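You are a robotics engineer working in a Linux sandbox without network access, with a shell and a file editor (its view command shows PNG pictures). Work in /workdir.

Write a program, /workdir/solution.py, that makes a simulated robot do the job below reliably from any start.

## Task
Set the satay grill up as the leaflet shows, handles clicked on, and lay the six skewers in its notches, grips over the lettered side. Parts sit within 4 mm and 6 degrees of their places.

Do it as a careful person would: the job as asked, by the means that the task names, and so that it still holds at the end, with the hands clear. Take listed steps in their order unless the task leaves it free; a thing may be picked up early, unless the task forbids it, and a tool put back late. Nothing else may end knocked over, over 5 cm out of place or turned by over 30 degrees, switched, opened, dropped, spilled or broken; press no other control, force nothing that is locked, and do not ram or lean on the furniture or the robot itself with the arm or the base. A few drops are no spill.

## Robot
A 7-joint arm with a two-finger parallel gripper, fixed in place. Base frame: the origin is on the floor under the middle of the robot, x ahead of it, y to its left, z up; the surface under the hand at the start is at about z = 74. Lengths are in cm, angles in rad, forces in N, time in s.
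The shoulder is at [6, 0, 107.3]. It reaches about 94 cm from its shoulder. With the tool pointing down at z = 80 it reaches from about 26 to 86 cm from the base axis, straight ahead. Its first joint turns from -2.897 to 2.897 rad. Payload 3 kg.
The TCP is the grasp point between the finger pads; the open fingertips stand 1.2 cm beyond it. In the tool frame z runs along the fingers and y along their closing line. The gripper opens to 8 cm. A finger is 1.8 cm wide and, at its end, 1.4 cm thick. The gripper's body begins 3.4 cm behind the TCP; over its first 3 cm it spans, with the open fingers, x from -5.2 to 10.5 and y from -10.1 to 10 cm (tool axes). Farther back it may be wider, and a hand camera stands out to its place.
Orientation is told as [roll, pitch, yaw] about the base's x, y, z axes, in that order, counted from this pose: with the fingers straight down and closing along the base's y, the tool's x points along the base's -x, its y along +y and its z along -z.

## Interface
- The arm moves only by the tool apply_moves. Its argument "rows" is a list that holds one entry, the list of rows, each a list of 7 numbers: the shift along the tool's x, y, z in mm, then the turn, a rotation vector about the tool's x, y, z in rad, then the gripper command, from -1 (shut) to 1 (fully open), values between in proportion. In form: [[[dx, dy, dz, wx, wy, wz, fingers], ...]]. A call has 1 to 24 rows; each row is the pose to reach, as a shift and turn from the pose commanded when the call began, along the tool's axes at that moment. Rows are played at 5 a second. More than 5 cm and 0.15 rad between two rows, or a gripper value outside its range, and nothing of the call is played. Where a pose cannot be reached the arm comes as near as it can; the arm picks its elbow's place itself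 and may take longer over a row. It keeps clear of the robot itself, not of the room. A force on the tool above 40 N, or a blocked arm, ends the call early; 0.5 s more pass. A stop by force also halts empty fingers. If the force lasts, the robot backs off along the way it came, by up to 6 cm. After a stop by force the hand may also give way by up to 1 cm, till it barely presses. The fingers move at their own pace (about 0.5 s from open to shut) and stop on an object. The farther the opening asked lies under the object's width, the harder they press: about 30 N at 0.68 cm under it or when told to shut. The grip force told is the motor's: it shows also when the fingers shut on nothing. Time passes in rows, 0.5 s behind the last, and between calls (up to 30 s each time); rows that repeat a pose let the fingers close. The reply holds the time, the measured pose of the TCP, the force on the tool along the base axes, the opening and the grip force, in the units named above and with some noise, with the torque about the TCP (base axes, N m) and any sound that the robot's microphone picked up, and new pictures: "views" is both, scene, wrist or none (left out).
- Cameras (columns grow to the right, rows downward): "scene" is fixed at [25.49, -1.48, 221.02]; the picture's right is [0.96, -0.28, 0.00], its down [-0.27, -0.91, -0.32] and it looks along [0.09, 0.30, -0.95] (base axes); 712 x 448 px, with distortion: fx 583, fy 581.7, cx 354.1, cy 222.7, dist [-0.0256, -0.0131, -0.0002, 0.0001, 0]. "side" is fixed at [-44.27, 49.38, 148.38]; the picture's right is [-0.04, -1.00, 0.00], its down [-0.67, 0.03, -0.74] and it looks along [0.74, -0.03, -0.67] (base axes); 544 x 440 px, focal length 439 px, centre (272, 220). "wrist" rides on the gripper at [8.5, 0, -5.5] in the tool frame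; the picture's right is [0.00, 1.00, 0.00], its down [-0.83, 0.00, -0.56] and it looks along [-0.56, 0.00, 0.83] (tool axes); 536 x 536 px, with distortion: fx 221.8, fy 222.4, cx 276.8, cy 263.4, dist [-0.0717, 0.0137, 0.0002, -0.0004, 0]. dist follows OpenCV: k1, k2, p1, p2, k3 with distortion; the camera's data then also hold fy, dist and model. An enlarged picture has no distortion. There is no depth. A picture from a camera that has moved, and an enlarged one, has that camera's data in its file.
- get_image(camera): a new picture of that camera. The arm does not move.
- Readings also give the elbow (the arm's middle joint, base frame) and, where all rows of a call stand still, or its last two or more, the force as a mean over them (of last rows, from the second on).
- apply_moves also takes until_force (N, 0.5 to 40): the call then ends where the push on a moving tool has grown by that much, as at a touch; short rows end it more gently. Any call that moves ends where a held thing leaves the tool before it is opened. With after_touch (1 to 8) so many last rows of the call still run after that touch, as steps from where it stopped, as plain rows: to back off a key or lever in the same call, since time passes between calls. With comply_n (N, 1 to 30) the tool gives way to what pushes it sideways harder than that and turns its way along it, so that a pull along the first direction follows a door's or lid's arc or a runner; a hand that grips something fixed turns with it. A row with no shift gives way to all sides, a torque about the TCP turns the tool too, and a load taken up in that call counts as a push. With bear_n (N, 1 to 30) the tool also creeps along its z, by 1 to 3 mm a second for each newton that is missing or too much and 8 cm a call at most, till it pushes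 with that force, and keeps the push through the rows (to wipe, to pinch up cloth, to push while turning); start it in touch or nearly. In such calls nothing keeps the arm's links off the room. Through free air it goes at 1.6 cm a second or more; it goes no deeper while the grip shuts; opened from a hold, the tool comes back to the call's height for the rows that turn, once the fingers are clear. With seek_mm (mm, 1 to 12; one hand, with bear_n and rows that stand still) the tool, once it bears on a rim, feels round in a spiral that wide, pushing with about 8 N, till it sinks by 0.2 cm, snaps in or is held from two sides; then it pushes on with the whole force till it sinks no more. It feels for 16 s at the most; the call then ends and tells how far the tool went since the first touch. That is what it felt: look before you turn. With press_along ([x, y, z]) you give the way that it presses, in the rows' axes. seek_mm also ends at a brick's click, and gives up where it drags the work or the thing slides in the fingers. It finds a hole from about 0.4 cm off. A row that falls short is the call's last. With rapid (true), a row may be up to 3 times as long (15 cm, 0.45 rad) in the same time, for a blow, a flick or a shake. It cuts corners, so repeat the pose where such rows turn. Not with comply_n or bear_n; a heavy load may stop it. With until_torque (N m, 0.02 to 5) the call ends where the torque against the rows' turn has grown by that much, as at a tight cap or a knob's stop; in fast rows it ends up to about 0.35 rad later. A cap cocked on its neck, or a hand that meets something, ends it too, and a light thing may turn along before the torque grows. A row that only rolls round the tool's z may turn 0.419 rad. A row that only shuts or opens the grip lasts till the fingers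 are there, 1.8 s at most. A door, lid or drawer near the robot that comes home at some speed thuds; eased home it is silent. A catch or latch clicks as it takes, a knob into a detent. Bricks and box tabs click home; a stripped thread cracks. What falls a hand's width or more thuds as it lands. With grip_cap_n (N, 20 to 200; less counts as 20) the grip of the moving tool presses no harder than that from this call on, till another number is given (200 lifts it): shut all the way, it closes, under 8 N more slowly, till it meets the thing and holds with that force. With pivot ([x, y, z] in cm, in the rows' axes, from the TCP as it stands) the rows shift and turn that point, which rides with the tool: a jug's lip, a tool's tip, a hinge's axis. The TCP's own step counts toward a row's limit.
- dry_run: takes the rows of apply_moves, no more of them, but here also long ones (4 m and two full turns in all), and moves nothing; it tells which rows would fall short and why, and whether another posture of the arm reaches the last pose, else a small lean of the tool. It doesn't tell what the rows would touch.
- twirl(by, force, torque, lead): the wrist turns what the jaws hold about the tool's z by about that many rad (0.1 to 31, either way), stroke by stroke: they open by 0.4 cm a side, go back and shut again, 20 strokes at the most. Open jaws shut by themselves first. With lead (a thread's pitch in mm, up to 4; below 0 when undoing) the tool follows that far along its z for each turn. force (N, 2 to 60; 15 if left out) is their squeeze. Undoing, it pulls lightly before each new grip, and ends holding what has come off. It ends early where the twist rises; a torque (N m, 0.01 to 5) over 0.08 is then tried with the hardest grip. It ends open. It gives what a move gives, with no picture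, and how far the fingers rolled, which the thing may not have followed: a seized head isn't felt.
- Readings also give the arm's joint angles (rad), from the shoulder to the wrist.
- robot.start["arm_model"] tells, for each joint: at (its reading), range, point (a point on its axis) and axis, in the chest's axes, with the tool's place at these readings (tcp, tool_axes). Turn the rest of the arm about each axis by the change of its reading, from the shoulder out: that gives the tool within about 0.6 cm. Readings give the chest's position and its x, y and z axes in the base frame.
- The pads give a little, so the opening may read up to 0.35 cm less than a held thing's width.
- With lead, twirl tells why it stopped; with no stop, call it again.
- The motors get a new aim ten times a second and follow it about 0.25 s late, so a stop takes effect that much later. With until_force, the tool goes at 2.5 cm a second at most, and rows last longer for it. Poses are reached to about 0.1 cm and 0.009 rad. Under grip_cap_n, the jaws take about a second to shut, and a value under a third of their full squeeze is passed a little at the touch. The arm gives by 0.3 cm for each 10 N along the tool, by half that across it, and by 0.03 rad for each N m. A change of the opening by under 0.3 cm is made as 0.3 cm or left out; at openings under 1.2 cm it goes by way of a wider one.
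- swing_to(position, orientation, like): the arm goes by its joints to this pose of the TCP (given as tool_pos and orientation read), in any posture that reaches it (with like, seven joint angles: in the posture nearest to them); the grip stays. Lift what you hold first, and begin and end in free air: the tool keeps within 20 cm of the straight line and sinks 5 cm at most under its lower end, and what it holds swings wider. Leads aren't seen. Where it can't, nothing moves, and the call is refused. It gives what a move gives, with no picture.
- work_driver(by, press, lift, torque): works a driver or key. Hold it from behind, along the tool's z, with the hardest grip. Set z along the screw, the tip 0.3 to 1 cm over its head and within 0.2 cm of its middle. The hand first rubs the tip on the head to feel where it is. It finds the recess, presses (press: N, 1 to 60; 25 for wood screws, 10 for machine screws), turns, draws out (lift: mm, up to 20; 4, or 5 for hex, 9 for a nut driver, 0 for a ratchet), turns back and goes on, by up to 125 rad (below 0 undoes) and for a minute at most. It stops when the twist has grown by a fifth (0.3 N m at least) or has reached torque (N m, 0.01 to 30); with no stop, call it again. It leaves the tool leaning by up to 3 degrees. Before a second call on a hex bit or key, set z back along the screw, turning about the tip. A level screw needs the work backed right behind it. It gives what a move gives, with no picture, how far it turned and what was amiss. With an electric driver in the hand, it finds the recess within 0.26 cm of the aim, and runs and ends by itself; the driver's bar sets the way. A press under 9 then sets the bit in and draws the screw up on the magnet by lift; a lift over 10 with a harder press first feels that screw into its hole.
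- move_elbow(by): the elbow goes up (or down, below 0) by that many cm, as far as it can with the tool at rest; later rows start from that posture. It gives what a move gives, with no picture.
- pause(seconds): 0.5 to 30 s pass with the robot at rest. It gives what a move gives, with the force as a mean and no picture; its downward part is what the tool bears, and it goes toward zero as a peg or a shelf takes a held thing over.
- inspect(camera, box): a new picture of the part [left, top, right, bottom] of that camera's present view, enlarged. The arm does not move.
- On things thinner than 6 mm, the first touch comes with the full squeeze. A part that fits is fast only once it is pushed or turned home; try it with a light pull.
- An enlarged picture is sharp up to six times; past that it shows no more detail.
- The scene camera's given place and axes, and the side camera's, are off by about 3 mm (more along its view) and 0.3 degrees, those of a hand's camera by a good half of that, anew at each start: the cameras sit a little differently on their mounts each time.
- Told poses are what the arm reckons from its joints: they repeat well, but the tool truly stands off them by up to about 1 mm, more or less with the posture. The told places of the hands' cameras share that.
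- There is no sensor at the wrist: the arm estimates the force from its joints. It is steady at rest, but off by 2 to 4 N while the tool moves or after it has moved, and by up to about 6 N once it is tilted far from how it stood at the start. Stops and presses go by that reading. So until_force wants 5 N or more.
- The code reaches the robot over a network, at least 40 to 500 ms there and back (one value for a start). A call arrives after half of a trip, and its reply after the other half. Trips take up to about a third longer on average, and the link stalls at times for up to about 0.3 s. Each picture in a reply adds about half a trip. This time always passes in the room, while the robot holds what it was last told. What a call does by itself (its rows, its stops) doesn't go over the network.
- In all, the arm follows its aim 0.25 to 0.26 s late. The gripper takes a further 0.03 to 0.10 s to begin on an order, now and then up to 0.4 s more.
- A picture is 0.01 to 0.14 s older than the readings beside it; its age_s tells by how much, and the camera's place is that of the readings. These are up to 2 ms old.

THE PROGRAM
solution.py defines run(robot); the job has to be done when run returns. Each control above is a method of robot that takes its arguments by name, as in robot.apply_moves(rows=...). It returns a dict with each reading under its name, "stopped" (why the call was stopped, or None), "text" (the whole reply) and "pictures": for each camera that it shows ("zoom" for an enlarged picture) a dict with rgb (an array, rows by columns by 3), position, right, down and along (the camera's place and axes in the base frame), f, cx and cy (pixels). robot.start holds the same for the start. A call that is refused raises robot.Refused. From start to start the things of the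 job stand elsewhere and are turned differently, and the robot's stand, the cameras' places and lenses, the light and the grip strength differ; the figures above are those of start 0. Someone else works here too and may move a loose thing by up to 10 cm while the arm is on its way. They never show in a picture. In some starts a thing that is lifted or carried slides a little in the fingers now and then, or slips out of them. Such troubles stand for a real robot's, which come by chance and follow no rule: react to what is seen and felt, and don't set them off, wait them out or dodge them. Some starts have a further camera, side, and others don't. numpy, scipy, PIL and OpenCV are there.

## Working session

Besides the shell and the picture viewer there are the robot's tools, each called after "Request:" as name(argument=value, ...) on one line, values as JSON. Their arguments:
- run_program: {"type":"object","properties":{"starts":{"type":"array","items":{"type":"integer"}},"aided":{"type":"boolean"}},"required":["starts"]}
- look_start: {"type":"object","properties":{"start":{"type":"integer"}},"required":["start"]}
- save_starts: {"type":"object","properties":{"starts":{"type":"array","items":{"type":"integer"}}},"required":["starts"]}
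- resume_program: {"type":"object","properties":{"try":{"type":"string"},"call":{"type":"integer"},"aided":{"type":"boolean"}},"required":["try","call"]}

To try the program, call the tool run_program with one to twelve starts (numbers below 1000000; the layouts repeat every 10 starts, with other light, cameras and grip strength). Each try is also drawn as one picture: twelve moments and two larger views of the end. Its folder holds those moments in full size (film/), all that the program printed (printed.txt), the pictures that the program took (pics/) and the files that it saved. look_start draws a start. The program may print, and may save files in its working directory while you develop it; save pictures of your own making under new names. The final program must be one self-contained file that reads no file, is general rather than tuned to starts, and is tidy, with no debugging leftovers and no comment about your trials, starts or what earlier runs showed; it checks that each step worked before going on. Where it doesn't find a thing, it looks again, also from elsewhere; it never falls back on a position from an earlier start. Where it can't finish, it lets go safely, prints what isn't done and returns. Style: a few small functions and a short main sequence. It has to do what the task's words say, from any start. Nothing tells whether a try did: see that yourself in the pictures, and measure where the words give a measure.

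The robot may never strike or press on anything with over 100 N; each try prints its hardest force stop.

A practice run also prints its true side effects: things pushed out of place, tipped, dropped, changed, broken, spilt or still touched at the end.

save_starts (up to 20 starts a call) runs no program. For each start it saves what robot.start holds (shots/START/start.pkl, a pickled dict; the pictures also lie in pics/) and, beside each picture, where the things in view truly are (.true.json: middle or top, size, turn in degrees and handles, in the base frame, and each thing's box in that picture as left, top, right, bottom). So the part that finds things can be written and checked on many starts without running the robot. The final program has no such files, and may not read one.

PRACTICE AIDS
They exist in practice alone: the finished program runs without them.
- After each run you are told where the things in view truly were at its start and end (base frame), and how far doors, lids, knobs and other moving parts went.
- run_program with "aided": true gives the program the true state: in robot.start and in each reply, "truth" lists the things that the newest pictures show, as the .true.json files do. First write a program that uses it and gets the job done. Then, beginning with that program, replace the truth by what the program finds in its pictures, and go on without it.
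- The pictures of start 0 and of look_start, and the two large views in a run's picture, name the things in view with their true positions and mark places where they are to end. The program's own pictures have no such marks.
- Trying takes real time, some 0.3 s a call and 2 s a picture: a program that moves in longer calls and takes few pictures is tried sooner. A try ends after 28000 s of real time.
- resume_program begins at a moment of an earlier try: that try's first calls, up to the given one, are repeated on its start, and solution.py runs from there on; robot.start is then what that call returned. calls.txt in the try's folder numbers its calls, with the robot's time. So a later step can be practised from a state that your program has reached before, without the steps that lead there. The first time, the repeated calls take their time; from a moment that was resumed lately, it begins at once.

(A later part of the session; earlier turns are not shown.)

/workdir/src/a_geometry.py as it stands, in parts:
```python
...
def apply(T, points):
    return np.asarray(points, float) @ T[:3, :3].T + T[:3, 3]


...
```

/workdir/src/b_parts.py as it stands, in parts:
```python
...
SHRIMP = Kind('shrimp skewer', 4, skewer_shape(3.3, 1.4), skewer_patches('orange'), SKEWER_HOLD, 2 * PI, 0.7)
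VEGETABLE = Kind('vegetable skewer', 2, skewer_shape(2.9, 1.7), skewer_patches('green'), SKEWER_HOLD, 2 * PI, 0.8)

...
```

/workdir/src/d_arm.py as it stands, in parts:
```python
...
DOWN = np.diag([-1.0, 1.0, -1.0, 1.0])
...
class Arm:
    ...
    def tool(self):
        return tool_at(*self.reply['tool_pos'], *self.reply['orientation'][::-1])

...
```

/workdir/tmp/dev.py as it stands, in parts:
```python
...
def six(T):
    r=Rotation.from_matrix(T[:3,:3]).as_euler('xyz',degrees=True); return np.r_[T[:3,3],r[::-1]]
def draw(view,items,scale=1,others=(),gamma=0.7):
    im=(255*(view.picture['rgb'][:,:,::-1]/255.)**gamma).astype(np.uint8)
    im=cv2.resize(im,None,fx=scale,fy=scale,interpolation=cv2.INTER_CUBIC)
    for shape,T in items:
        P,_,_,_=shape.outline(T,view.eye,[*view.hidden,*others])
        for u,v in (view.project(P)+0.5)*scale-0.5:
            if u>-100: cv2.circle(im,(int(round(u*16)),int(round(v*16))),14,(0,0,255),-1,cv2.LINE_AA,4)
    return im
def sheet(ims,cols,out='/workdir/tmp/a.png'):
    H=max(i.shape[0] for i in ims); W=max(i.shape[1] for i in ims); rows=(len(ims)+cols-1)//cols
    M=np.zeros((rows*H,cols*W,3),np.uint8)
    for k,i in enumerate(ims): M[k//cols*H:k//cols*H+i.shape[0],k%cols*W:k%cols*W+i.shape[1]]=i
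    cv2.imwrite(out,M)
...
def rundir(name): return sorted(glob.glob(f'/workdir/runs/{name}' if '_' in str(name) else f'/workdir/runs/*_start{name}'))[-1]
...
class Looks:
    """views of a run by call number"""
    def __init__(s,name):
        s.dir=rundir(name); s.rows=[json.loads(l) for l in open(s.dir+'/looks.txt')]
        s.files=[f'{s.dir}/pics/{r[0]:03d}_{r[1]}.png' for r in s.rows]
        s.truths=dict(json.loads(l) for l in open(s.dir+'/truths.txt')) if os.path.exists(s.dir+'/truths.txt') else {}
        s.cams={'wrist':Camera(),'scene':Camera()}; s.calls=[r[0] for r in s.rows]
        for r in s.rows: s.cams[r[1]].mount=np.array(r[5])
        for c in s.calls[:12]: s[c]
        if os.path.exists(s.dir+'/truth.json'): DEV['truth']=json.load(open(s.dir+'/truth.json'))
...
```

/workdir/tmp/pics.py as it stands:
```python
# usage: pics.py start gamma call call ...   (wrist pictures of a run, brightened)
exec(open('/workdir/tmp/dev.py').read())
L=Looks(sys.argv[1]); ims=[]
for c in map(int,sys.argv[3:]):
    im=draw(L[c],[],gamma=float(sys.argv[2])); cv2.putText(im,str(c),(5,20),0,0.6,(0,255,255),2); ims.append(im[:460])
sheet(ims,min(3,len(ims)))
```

View /workdir/tmp/a.png

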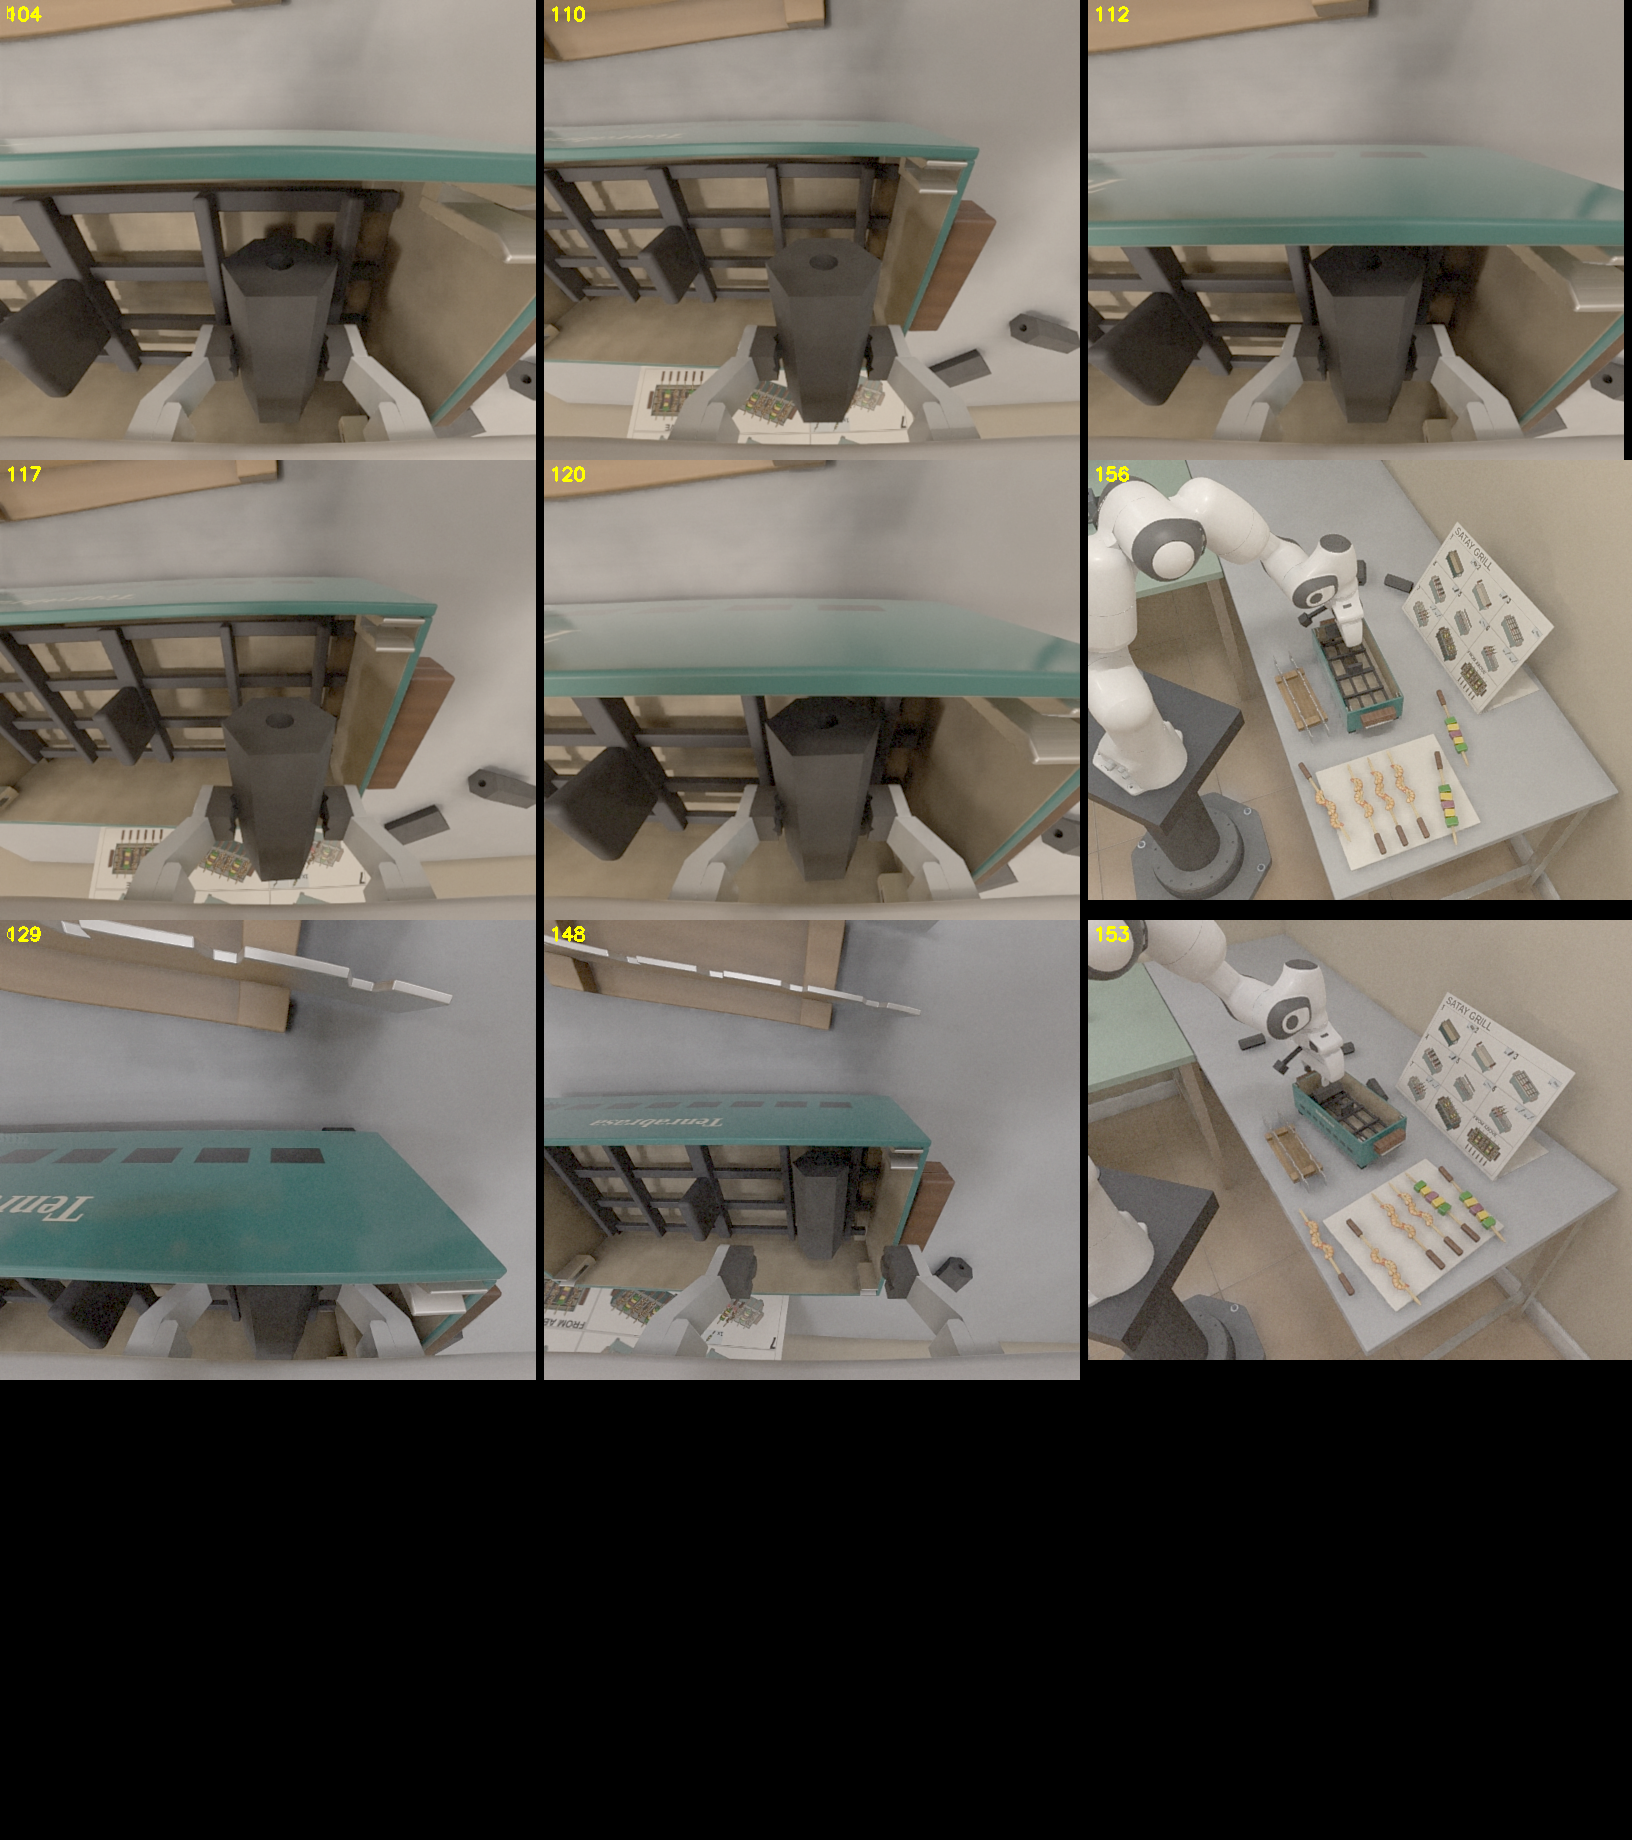

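```bash
cd /workdir; for d in runs/01[3-7]*; do echo $d $(ls $d/pics 2>/dev/null | wc -l) $(ls $d/pics 2>/dev/null | head -3); done; du -sh runs; df -h /workdir | tail -1; ls runs/016_start33/pics | sed -n '1,6p;100,104p'
```

```text
runs/013_start0 14 000_scene.json 000_scene.png 000_side.json
runs/014_start20 30 000_scene.json 000_scene.png 000_side.json
runs/014_start29 26 000_scene.json 000_scene.png 000_side.json
runs/015_start30 98 000_scene.json 000_scene.png 000_side.json
runs/015_start34 48 000_scene.json 000_scene.png 000_side.json
runs/015_start37 96 000_scene.json 000_scene.png 000_side.json
runs/016_start30 100 000_scene.json 000_scene.png 000_side.json
runs/016_start31 172 000_scene.json 000_scene.png 000_side.json
runs/016_start33 232 000_scene.json 000_scene.png 000_side.json
runs/016_start35 48 000_scene.json 000_scene.png 000_side.json
runs/016_start37 36 000_scene.json 000_scene.png 000_side.json
runs/016_start39 262 000_scene.json 000_scene.png 000_side.json
runs/017_start33 14 000_scene.json 000_scene.png 000_side.json
571M	runs
/dev/vda        252G  2.1G   80G   3% /
000_scene.json
000_scene.png
000_side.json
000_side.png
000_wrist.json
000_wrist.png
196_wrist.png
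202_wrist.json
202_wrist.png
205_wrist.json
205_wrist.png
```

```bash
cd /workdir; ls runs/016_start33/pics | grep png | tr '\n' ' '; echo; python - <<'E'
import json
print([json.loads(l)[0] for l in open('/workdir/runs/016_start33/looks.txt')])
E
head -20 runs/016_start33/calls.txt | cut -c1-150; tail -3 runs/016_start33/calls.txt | cut -c1-150
```

```text
000_scene.png 000_side.png 000_wrist.png 001_scene.png 002_wrist.png 006_wrist.png 010_wrist.png 014_wrist.png 018_wrist.png 027_scene.png 028_wrist.png 031_scene.png 032_wrist.png 036_wrist.png 038_wrist.png 048_wrist.png 051_wrist.png 055_wrist.png 066_wrist.png 069_wrist.png 071_wrist.png 081_wrist.png 083_wrist.png 085_wrist.png 096_wrist.png 099_wrist.png 101_wrist.png 111_wrist.png 113_wrist.png 117_wrist.png 123_wrist.png 125_wrist.png 128_wrist.png 137_wrist.png 139_wrist.png 142_wrist.png 148_wrist.png 151_wrist.png 153_wrist.png 162_wrist.png 165_wrist.png 168_wrist.png 173_wrist.png 176_wrist.png 178_wrist.png 184_wrist.png 187_wrist.png 189_wrist.png 192_wrist.png 196_wrist.png 202_wrist.png 205_wrist.png 208_wrist.png 216_wrist.png 219_wrist.png 226_wrist.png 228_wrist.png 232_wrist.png 237_wrist.png 240_wrist.png 242_wrist.png 253_wrist.png 255_wrist.png 263_wrist.png 265_wrist.png 268_wrist.png 273_wrist.png 276_wrist.png 279_wrist.png 286_wrist.png 288_wrist.png 292_wrist.png 298_wrist.png 301_wrist.png 303_wrist.png 317_wrist.png 319_wrist.png 326_wrist.png 328_wrist.png 333_wrist.png 338_wrist.png 341_wrist.png 343_wrist.png 350_wrist.png 352_wrist.png 357_wrist.png 362_wrist.png 364_wrist.png 367_wrist.png 377_wrist.png 379_wrist.png 381_wrist.png 386_wrist.png 390_wrist.png 392_wrist.png 401_wrist.png 403_wrist.png 408_wrist.png 414_wrist.png 416_wrist.png 418_wrist.png 427_wrist.png 429_wrist.png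 432_wrist.png 438_wrist.png 441_wrist.png 443_wrist.png 454_wrist.png 456_wrist.png 462_wrist.png 464_wrist.png 469_wrist.png 474_wrist.png 475_scene.png 476_wrist.png 477_side.png 
[1, 2, 5, 8, 11, 14, 21, 22, 24, 25, 28, 30, 38, 40, 44, 53, 55, 57, 65, 67, 69, 78, 80, 82, 91, 93, 96, 101, 103, 105, 113, 115, 118, 123, 126, 128, 136, 138, 141, 146, 148, 150, 156, 158, 160, 163, 167, 172, 175, 177, 185, 187, 194, 196, 199, 204, 207, 209, 219, 221, 228, 230, 233, 238, 241, 243, 250, 252, 256, 261, 264, 266, 279, 281, 287, 289, 294, 299, 302, 304, 310, 312, 317, 322, 324, 326, 336, 338, 340, 345, 348, 350, 359, 361, 366, 371, 373, 375, 384, 386, 389, 394, 397, 399, 409, 411, 417, 419, 424, 429]
1 0.2 s get_image
2 1.1 s get_image
3 4.8 s apply_moves
4 5.8 s apply_moves
5 6.2 s get_image
6 10.0 s apply_moves
7 11.0 s apply_moves
8 11.2 s get_image
9 12.5 s apply_moves
10 16.1 s apply_moves
11 16.4 s get_image
12 20.3 s apply_moves
13 21.3 s apply_moves
14 21.6 s get_image
15 23.7 s apply_moves
16 24.9 s apply_moves
17 29.3 s apply_moves
18 30.4 s apply_moves
19 36.0 s apply_moves
20 38.8 s apply_moves
430 708.2 s get_image
431 708.7 s get_image
432 709.2 s get_image
```

```bash
cd /workdir; python - <<'E'
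import re
s=open('tmp/dev.py').read()
s=s.replace("""s.files=[f'{s.dir}/pics/{r[0]:03d}_{r[1]}.png' for r in s.rows]""","""s.files=sorted((f for f in glob.glob(s.dir+'/pics/*.png') if not os.path.basename(f).startswith('000')),key=lambda f:int(os.path.basename(f).split('_')[0]))""")
open('tmp/dev.py','w').write(s)
E
python tmp/pics.py 016_start33 0.6 113 118 123 136 141 146; ls runs/016_start39/pics | grep png | tr '\n' ' ' | cut -c1-400
```

```text
000_scene.png 000_side.png 000_wrist.png 001_scene.png 002_wrist.png 005_wrist.png 009_wrist.png 013_wrist.png 016_wrist.png 026_scene.png 027_wrist.png 029_scene.png 030_wrist.png 034_wrist.png 036_wrist.png 048_wrist.png 050_wrist.png 056_wrist.png 067_wrist.png 071_wrist.png 073_wrist.png 082_wrist.png 085_wrist.png 093_wrist.png 095_wrist.png 099_wrist.png 110_wrist.png 112_wrist.png 114_wrist
```

View /workdir/tmp/a.png

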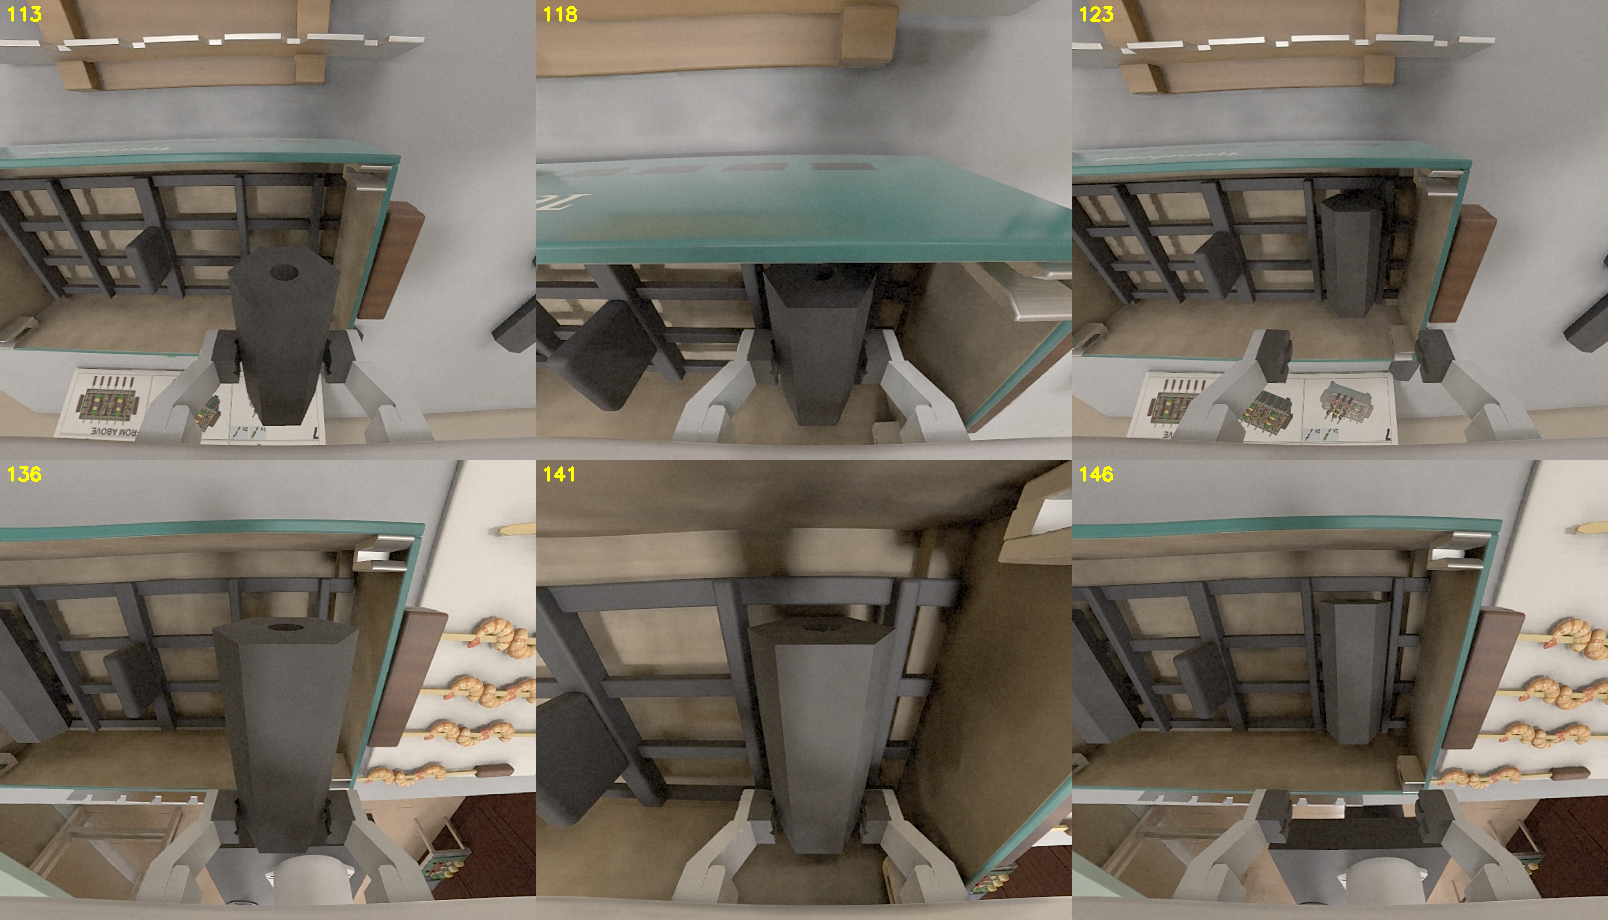

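```bash
cd /workdir; python tmp/pics.py 016_start33 0.7 289 294 299 312 317 322; grep -E "skewer" runs/016_start39/log.txt | grep -v seen | sed -E 's/load \[[^]]*\]/load/; s/ q \[.*//' | cut -c1-170 | sed -n 1,40p
```

```text
[286 420s] PLAN shrimp skewer [45.21 7.2 75.39 135.49 0.22 0.03] grip [-11.6 0. 0.7 0. 0. 0.] 2.960 None
[289 426s] locate [45.06 7.48 75.42 135.44 -0.12 0.03] s=1.00 n=91 err=[0.1 0.1 -0.1 0.4] shrimp skewer
[291 428s] locate [45.01 7.46 75.46 135.52 0.02 0.03] s=0.99 n=78 err=[0.1 0.2 0. 0.5] shrimp skewer
[295 434s] pinch shrimp skewer 0.040 0.940 43.700
[298 439s] load s=0.54 n=42 err=[0.1 0.1 0.1 0.9] tilt=1 shrimp skewer moved [-0.01 0. 0. 0.66 0. 0.]
[298 439s] load s=0.65 n=42 err=[0.2 0.1 0.3 -0.4] tilt=1 shrimp skewer moved [0.11 -0.04 0.28 -0.57 -1.71 0.01]
[298 439s] load s=0.62 n=40 err=[0.2 0.2 0.3 0.7] tilt=1 shrimp skewer moved [0.02 0.02 0.28 0.49 -1.37 0.]
[300 441s] load s=0.68 n=42 err=[0.2 0.2 0. 1.] tilt=1 shrimp skewer moved [0.01 0.09 0. 0.22 -0.01 0.]
[300 441s] load s=0.66 n=42 err=[0.6 0.2 0.1 0.8] tilt=1 shrimp skewer moved [0.5 0.1 0.15 0.01 -2.84 -0.01]
[300 441s] load s=0.63 n=40 err=[0.5 0.1 0.1 -0.5] tilt=1 shrimp skewer moved [0.37 -0.01 0.13 -1.26 -2.33 0.03]
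[305 445s] load s=0.67 n=37 err=[0.2 0.2 0. 1.4] shrimp skewer moved [-0.01 0.08 0. 0.56 -0.04 0.]
[305 445s] load s=0.67 n=39 err=[0.9 0.2 -0.2 0.8] shrimp skewer moved [0.68 0.05 -0.19 0.02 -2.52 0.01]
[305 445s] load s=0.61 n=35 err=[0.3 0.1 0.2 -0.2] shrimp skewer moved [0.15 -0.02 0.2 -1. -1.72 0.03]
[305 445s] sits shrimp skewer [0.02 0.11 0.] [-0.05 0.18 0.65]
[310 450s] locate [47.71 37.82 84.97 -134.11 -0.74 0.01] s=0.82 n=84 err=[0.3 0.1 0. -0.1] shrimp skewer
[310 450s] sits shrimp skewer [0.1 -0.05 -0.03] [0. -0.74 -0.82]
[310 450s] PLAN shrimp skewer [48.81 10.92 75.48 135.39 -0.12 0.] grip [-11.6 0. 0.7 0. 0. 0.] 2.960 None
[313 455s] locate [48.66 11.13 75.48 135.48 -0.23 0.] s=1.00 n=91 err=[0.1 0.1 0. 0.5] shrimp skewer
[315 458s] locate [48.59 11.11 75.5 135.5 -0.16 -0.01] s=0.99 n=80 err=[0.2 0.1 0. 0.5] shrimp skewer
[319 463s] pinch shrimp skewer -0.040 0.940 43.700
[322 469s] load s=0.27 n=36 err=[0. 0.2 1.4 -0.4] tilt=2 shrimp skewer moved [0. 0.1 0. -0.72 0. 0.]
[322 469s] load s=0.58 n=35 err=[0.3 0.1 1. 1.5] tilt=2 shrimp skewer moved [0.32 -0.01 -0.34 1.25 -3.85 0.08]
[322 469s] load s=0.60 n=41 err=[0.2 0.1 0.8 1.4] tilt=2 shrimp skewer moved [0.22 -0.03 -0.53 1.1 -2.39 -0.2]
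[324 470s] load s=0.61 n=40 err=[0.3 0.2 0.7 0.9] tilt=5 shrimp skewer moved [0. 0.07 0. -0.24 -0.04 0.01]
[324 470s] load s=0.42 n=40 err=[1.1 0.3 0.5 0.6] tilt=5 shrimp skewer moved [0.77 0.18 -0.19 -0.56 -2.5 0.]
[324 470s] load s=0.44 n=42 err=[0.7 0.3 0.6 0.7] tilt=5 shrimp skewer moved [0.4 0.19 -0.07 -0.54 -1.65 0.01]
[327 473s] load s=0.54 n=34 err=[0.2 0.1 -0.1 0.6] tilt=1 shrimp skewer moved [0.03 0.03 0. 0.1 0.05 0.]
[327 473s] load s=0.64 n=29 err=[1.6 0.2 -0.4 -0.1] tilt=1 shrimp skewer moved [1.44 0.07 -0.25 -0.58 -8.71 0.02]
[327 473s] load s=0.78 n=25 err=[1.6 0.2 -0.4 -0.1] tilt=1 shrimp skewer moved [1.37 0.07 -0.24 -0.54 -7.5 0.08]
[327 473s] sits shrimp skewer [1.33 0.04 -0.34] [0.32 -7.26 -0.65]
[330 475s] load s=0.62 n=42 err=[1.5 0.2 -0.8 -0.4] tilt=7 shrimp skewer moved [0.02 -0.02 0. -0.35 0.02 0.]
[330 475s] load s=0.72 n=52 err=[2.4 0.2 -1. -0.1] tilt=7 shrimp skewer moved [0.85 -0.09 -0.21 -0.12 -6.5 0.05]
[330 475s] load s=0.72 n=41 err=[2.3 0.3 -0.7 0.2] tilt=7 shrimp skewer moved [0.8 0.03 0.14 0.23 -0.78 -0.07]
[335 480s] load s=0.58 n=40 err=[1.4 0.2 -1. 0.2] tilt=7 shrimp skewer moved [0.01 -0.07 0. -0.33 -0.01 0.]
[335 480s] load s=0.76 n=37 err=[2.2 0.2 -1.2 0.5] tilt=7 shrimp skewer moved [0.83 -0.06 -0.2 0.1 -6.62 -0.03]
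[335 480s] load s=0.77 n=41 err=[2.6 0.2 -1. 0.8] tilt=7 shrimp skewer moved [1.17 0. 0.03 0.32 -1.77 -0.03]
[335 480s] sits shrimp skewer [0.9 -0.08 -0.11] [0.27 -6.76 -0.09]
[338 482s] load s=0.61 n=51 err=[2.1 0.1 -1.8 0.4] tilt=13 shrimp skewer moved [-0.02 -0.02 0. -0.27 -0.04 0.]
[338 482s] load s=0.72 n=53 err=[2.6 0.1 -1.9 0.] tilt=13 shrimp skewer moved [0.41 -0.05 -0.18 -0.63 -4.93 -0.01]
[338 482s] load s=0.81 n=48 err=[2.5 0.1 -1.9 0.3] tilt=13 shrimp skewer moved [0.38 -0.03 -0.17 -0.35 -3. -0.05]
```

View /workdir/tmp/a.png

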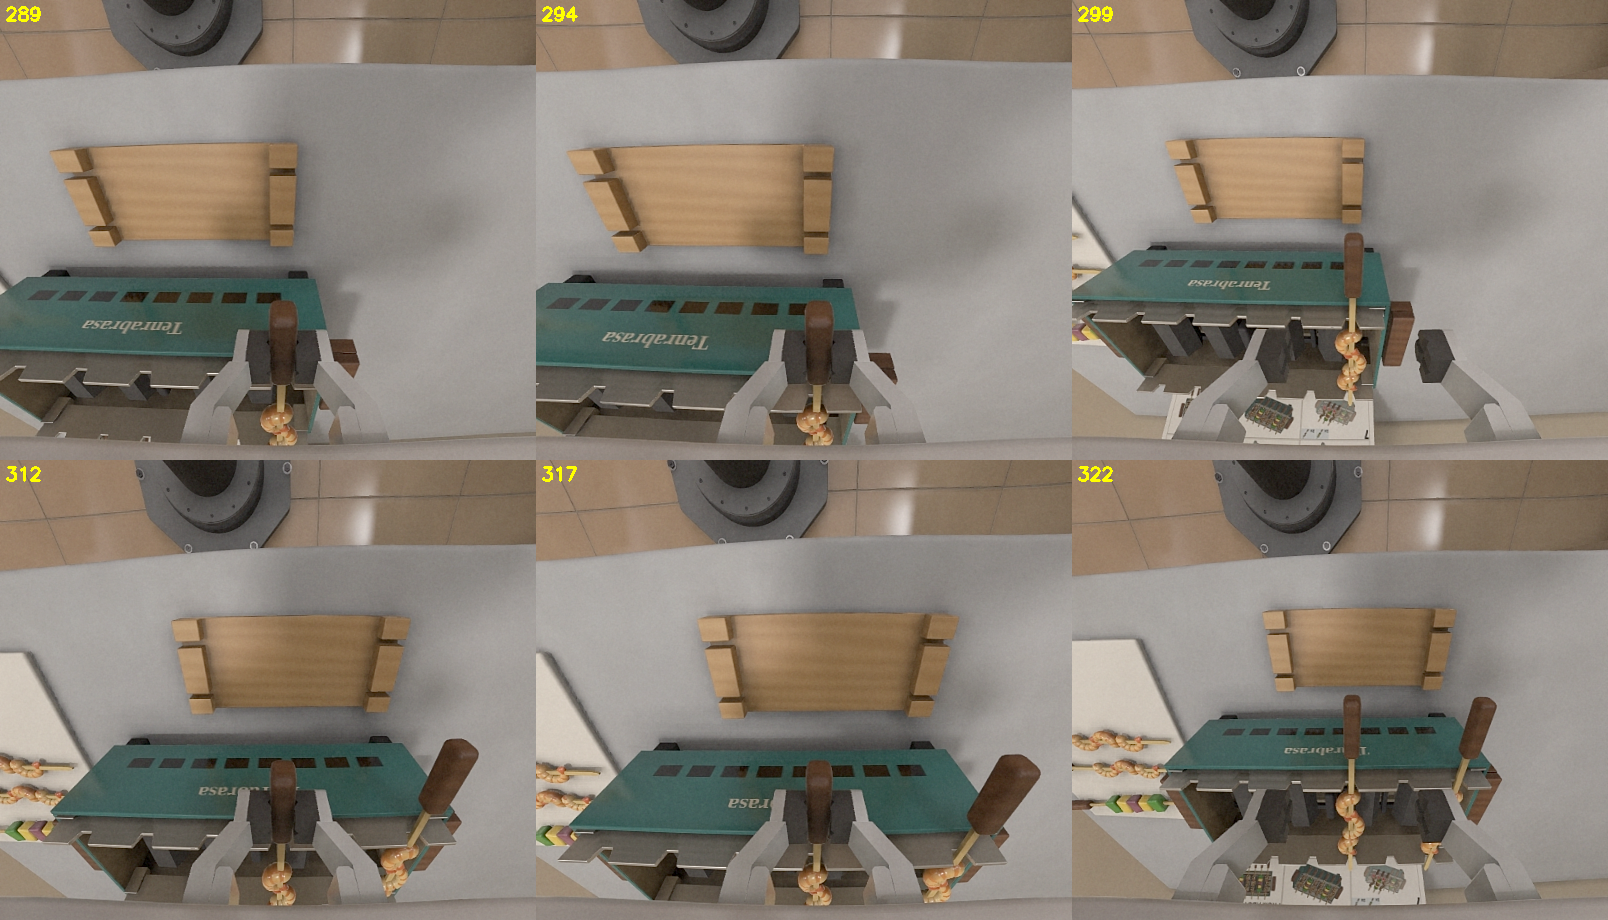

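```bash
cd /workdir; cat > tmp/t20.py <<'E'
exec(open('/workdir/tmp/dev.py').read())
L=Looks('016_start39'); ims=[]
for c in (298,300,322,324,327,330):
    v=L[c]; im=draw(v,[],scale=2,gamma=0.7)[480:920,400:720]; cv2.putText(im,str(c),(5,20),0,0.6,(0,255,255),2); ims.append(im)
    t=min((t for t in L.truths[c] if 'skewer' in t['name']),key=lambda t:norm(np.array(t['centre'])-v.tool[:3,3]))
    print(c,six(v.tool@DOWN),t,apply(inv(v.tool),t['centre']))
sheet(ims,6)
E
python tmp/t20.py
```

```text
298 [  56.06   46.25   88.84 -133.79    0.23    0.11] {'name': 'shrimp skewer', 'centre': [49.7, 39.8, 88.0], 'size': [3.5, 23.2, 1.4], 'yaw': 136.0, 'tilt': 1, 'foot_top_z': [87.2, 88.9]} [-9.06 -0.13  0.8 ]
300 [  55.83   46.26   87.27 -133.9     0.23    0.11] {'name': 'shrimp skewer', 'centre': [49.5, 39.8, 86.5], 'size': [3.5, 23.2, 1.4], 'yaw': 136.0, 'tilt': 1, 'foot_top_z': [85.7, 87.3]} [-9.05 -0.08  0.73]
322 [  49.35   52.4    88.73 -133.73    0.      0.  ] {'name': 'shrimp skewer', 'centre': [42.9, 45.8, 86.7], 'size': [3.5, 23.2, 1.4], 'yaw': 136.0, 'tilt': 2, 'foot_top_z': [85.5, 87.8]} [-9.23 -0.1   2.03]
324 [  49.51   52.47   88.32 -134.07    3.5    -0.29] {'name': 'shrimp skewer', 'centre': [43.1, 46.0, 85.9], 'size': [3.5, 23.2, 1.4], 'yaw': 136.0, 'tilt': 5, 'foot_top_z': [84.1, 87.6]} [-9.24 -0.1   1.86]
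327 [  49.51   52.53   86.85 -134.47    4.13    0.11] {'name': 'shrimp skewer', 'centre': [43.0, 46.0, 85.1], 'size': [3.5, 23.2, 1.4], 'yaw': 136.0, 'tilt': 1, 'foot_top_z': [84.3, 86.0]} [-9.32 -0.07  1.08]
330 [  50.05   53.36   90.35 -133.61   10.89   -0.69] {'name': 'shrimp skewer', 'centre': [43.8, 47.0, 87.5], 'size': [3.5, 23.2, 1.4], 'yaw': 137.0, 'tilt': 7, 'foot_top_z': [85.3, 89.8]} [-9.29 -0.12  1.12]
```

View /workdir/tmp/a.png

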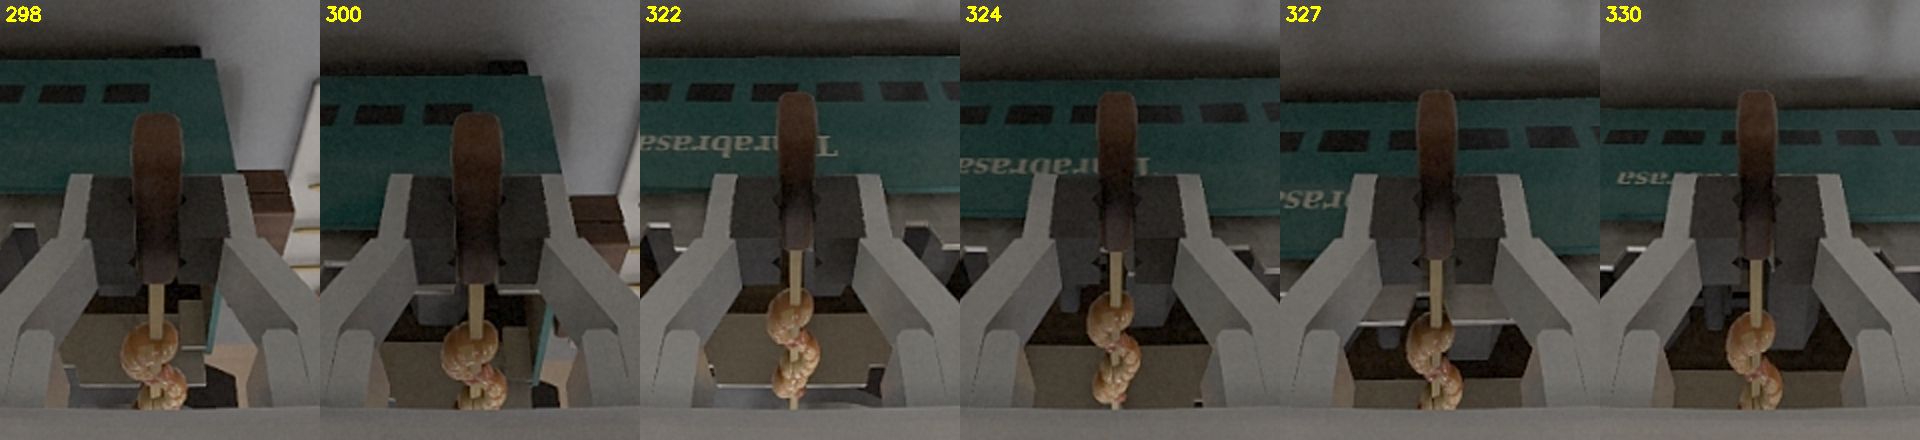

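```bash
cd /workdir; cat > tmp/inhand.py <<'E'
# true offset of held parts in the tool frame (middle), per look
exec(open('/workdir/tmp/dev.py').read())
MID={'handle':[0,0,1.2],'grate':[0,0,2.25],'log':[0,0,1.7],'rail':[0,0,1.8],'shrimp skewer':[-2.4,0,0],'vegetable skewer':[-2.4,0,0]}
for name in sys.argv[1:]:
    d=rundir(name); rows=[json.loads(l) for l in open(d+'/looks.txt')]; truths=dict(json.loads(l) for l in open(d+'/truths.txt'))
    last=None; out=[]
    for r in rows:
        st=r[6]
        if not st or st['held'] is None or r[0] not in truths: last=None; continue
        n=st['things'][st['held']][0]; tool=np.array(r[3])
        if last is None: G=np.array(st['grip']); out.append(f'\n  {r[0]} {n[:6]} x{G[0,3]:.0f}:')
        last=n
        c=[t for t in truths[r[0]] if n in t['name']]
        if not c: continue
        want=apply(tool@inv(G),MID[n]); t=min(c,key=lambda t:norm(t['centre']-want))
        e=(np.array(t['centre'])-want)@(tool@inv(G))[:3,:3]
        out.append(f" {'*' if norm(e)>0.35 else ''}({e[0]:.1f} {e[1]:.1f} {e[2]:.1f} t{t['tilt']} o{r[2]:.2f})")
    print(name,''.join(out).replace('-0.0','0').replace('0.0 ','0 '))
E
python tmp/inhand.py 016_start30 016_start31 016_start33 016_start39 | cut -c1-130; grep -h -B1 "left the tool" runs/01[56]*/log.txt | cut -c1-250
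```

```text
016_start30 
  36 handle x0: (-0.1 0 0 t0 o2.13) (0 0 -0.1 t0 o2.13) (0 -0.1 -0.1 t1 o2.13)
  61 handle x0: (-0.1 -0.1 -0.1 t0 o2.13) (0 0 0 t1 o2.13) (-0.2 0 -0.1 t0 o2.13)
  87 grate x0: (0.1 -0.1 -0.1 t0 o0.98) (0.1 0 -0.1 t0 o0.98) (0 -0.1 -0.1 t0 o0.98)
  109 log x0: (0.1 -0.1 0 t1 o3.78) (0 0 0 t0 o3.78) (0 0 0 t0 o3.78)
  132 log x0: (0 0.1 -0.1 t0 o3.78) (0 0.1 0 t0 o3.78) (0 0 0 t0 o3.78)
016_start31 
  39 handle x0: (-0.2 0 -0.1 t0 o2.11) (-0.1 0.1 -0.1 t0 o2.11) (-0.1 -0.1 -0.1 t0 o2.11)
  69 handle x0: (-0.1 0 0 t1 o2.11) (-0.1 0 -0.1 t0 o2.11) (-0.1 0 -0.1 t0 o2.11)
  93 grate x0: (0 0 -0.1 t1 o1.00) (0 0 -0.1 t0 o1.00) (0 0 0 t0 o1.00)
  117 log x0: (0.1 0 0 t0 o3.77) (0 0 0 t0 o3.77) (0.1 0 0 t2 o3.77) (0.1 0.1 -0.1 t11 o3.77) (0 0 0 t10 o3.77) (0 0 0 t10 o3.77) 
  160 log x-3: (0 0 -0.1 t0 o3.77) (0 0 -0.1 t0 o3.77) (0.1 0 -0.1 t0 o3.77)
  193 log x3: (0 0.1 -0.1 t0 o3.77) (0 0 -0.1 t0 o3.77) (0 0 0 t0 o3.77)
  226 log x-3: (0 0 0 t1 o3.77) (0 0 -0.1 t0 o3.77) (0 0 0 t0 o3.77)
  262 rail x0: (0 0 -0.1 t0 o0.30) (0.1 0 -0.3 t0 o0.30) (0 0 -0.2 t0 o0.30)
  286 rail x0: (0 0 -0.2 t0 o0.30) (0 0 -0.2 t0 o0.30) (0.1 0 -0.1 t0 o0.30)
016_start33 
  38 handle x0: (-0.1 0 -0.1 t1 o2.16) (-0.1 0 -0.1 t1 o2.16) (-0.1 0 -0.1 t1 o2.16)
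  65 handle x0: (-0.1 0 -0.1 t1 o2.12) (-0.1 0 -0.1 t0 o2.12) (-0.1 0 0 t1 o2.12)
  91 grate x0: (-0.1 0 0 t1 o1.01) (-0.1 0 -0.1 t0 o1.01) (0 0 0 t0 o1.01)
  113 log x0: (-0.1 0 0 t0 o3.82) (-0.1 0 0 t0 o3.82) (-0.1 0 0 t0 o3.82)
  136 log x-3: (0.1 0 0 t1 o3.78) (0.1 0 -0.2 t0 o3.78) (0 0 0 t0 o3.78)
  156 log x-3: (-0.1 0.1 -0.1 t0 o3.82) (-0.2 0 -0.1 t0 o3.82) (-0.1 0 -0.1 t1 o3.82) (-0.2 0 0 t6 o3.82) (-0.2 0 -0.1 t1 o3.82)
  194 log x3: (-0.1 0 -0.1 t0 o3.78) (0 0 -0.1 t0 o3.78) (-0.1 0 -0.1 t0 o3.78)
  228 rail x0: (0.1 0.1 -0.1 t0 o0.29) (0 0.1 -0.2 t0 o0.29) (0 0.1 -0.1 t0 o0.29)
  250 rail x0: (-0.1 0 0 t1 o0.29) (-0.1 -0.1 -0.1 t0 o0.29) (-0.2 -0.1 -0.1 t0 o0.29)
  287 shrimp x-12: (-0.2 0 0 t0 o1.08) (-0.2 -0.1 -0.1 t0 o1.08) (-0.2 0 0 t0 o1.08)
  310 shrimp x-12: (-0.1 0 -0.1 t0 o0.97) (-0.1 0 -0.1 t2 o0.97) (-0.1 -0.1 0 t1 o0.97)
  336 vegeta x-12: (-0.1 -0.1 0 t0 o1.22) (-0.2 -0.1 0.1 t0 o1.22) (-0.1 0 0.1 t0 o1.22)
  359 shrimp x-12: (-0.1 0 0 t0 o1.04) (-0.1 -0.1 -0.1 t0 o1.04) (-0.1 0 -0.1 t0 o1.04)
  384 shrimp x-12: (0 0.1 -0.1 t0 o1.04) (-0.1 0 0 t0 o1.04) (-0.1 0 0 t0 o1.04)
  417 vegeta x-12: (0 0 0 t1 o1.15) (-0.2 0 -0.1 t4 o1.15) *(-0.2 0 0.4 t2 o1.15)
016_start39 
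  40 handle x0: (-0.1 0 -0.1 t0 o2.11) (-0.1 0 0 t0 o2.11) (-0.1 0 0 t0 o2.11)
  77 handle x0: (-0.1 -0.1 0 t0 o2.11) (0 -0.1 0 t0 o2.11) (0 -0.1 -0.1 t0 o2.11)
  102 grate x0: (-0.1 -0.1 -0.1 t0 o0.99) (0 0 -0.1 t0 o0.99) (-0.1 -0.1 -0.1 t0 o0.99)
  126 log x0: (-0.1 0 0 t0 o3.76) (-0.1 -0.1 0 t0 o3.76) (-0.1 -0.1 -0.1 t0 o3.76)
  149 log x0: (0 -0.1 0 t0 o3.76) (0 -0.1 0 t0 o3.76) (0 -0.1 0 t0 o3.76)
  184 log x-3: (-0.1 -0.1 0 t0 o3.76) (-0.1 -0.1 -0.2 t1 o3.76) (-0.1 -0.1 -0.1 t1 o3.76)
  217 log x3: (0.1 -0.1 0 t0 o3.76) (0.1 -0.1 0 t0 o3.76) (0.1 0 0 t0 o3.76) (0.1 -0.1 0 t4 o3.76) (0.1 0 -0.3 t2 o3.76) (0 -0.1 -
  253 rail x0: (0.2 0 -0.1 t0 o0.29) (0.2 0 -0.1 t0 o0.29) (0.2 0 -0.1 t0 o0.29)
  276 rail x0: (0.1 -0.1 -0.1 t1 o0.29) (0.2 -0.1 0 t1 o0.29) (0.1 0 -0.1 t0 o0.29)
  298 shrimp x-12: (-0.1 -0.1 -0.1 t1 o0.92) (-0.2 -0.1 0 t1 o0.92) (-0.2 0 0 t0 o0.92)
  322 shrimp x-12: *(0 -0.1 -1.3 t2 o0.73) *(0 -0.1 -1.2 t5 o0.73) *(0.1 -0.1 -0.4 t1 o0.73) *(0.1 -0.1 -0.4 t7 o0.73) (0.2 -0.1 -
  365 vegeta x-12: *(-0.2 -0.1 -0.4 t2 o1.22) *(-0.2 -0.1 -0.4 t3 o1.22) (-0.1 -0.1 -0.1 t1 o1.22)
  389 shrimp x-12: (-0.2 -0.1 0 t1 o1.00) (-0.2 -0.1 0.1 t0 o1.00) *(-0.2 -0.1 0.5 t4 o1.00) *(-0.1 -0.1 0.5 t3 o1.00) *(-0.2 -0.1
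  439 shrimp x-12: (-0.1 -0.1 0.2 t2 o0.81) (-0.1 -0.1 0.2 t2 o0.81) *(-0.1 -0.1 0.4 t6 o0.81)
  463 vegeta x-12: (-0.2 -0.1 0.1 t0 o1.19) (-0.1 -0.1 0.2 t1 o1.19) *(-0.2 -0.1 1.0 t4 o1.19)
[60 117s] pinch handle 0.060 2.070 31.800
[62 120s] reply stopped in row 6: the held thing left the tool; the commanded pose is now the measured one at [24.25 41.77 81.99 -161.32 -0.17 -179.77] off [16.17 39.41 6.75 0. 0. 0.42] F [1.3, 0.8, -0.9] q [0.72 0.27 0.39 2.53 -0.28 0.38 1.03]
--
[163 244s] pinch log 0.016 3.780 34.800
[164 245s] reply stopped in row 3: the held thing left the tool; the commanded pose is now the measured one at [24.16 74.26 81.45 -65.41 -0.11 179.77] off [0.02 0.05 0.03 0. 0. 0.] F [-0.3, -0.8, -1.5] q [1.26 1.02 0.12 1.14 -0.12 0.99 -0.62]
--
[34 86s] pinch handle -0.014 2.150 36.800
[35 88s] reply stopped in row 3: the held thing left the tool; the commanded pose is now the measured one at [10.43 48.27 81.51 -46.62 -0.63 -179.71] off [0.03 -0.02 -0.02 0. 0. 0.] F [0.2, -0.5, -2.2] q [1.19 0.33 0.26 2.44 -0.24 0.4 -0.67]
```

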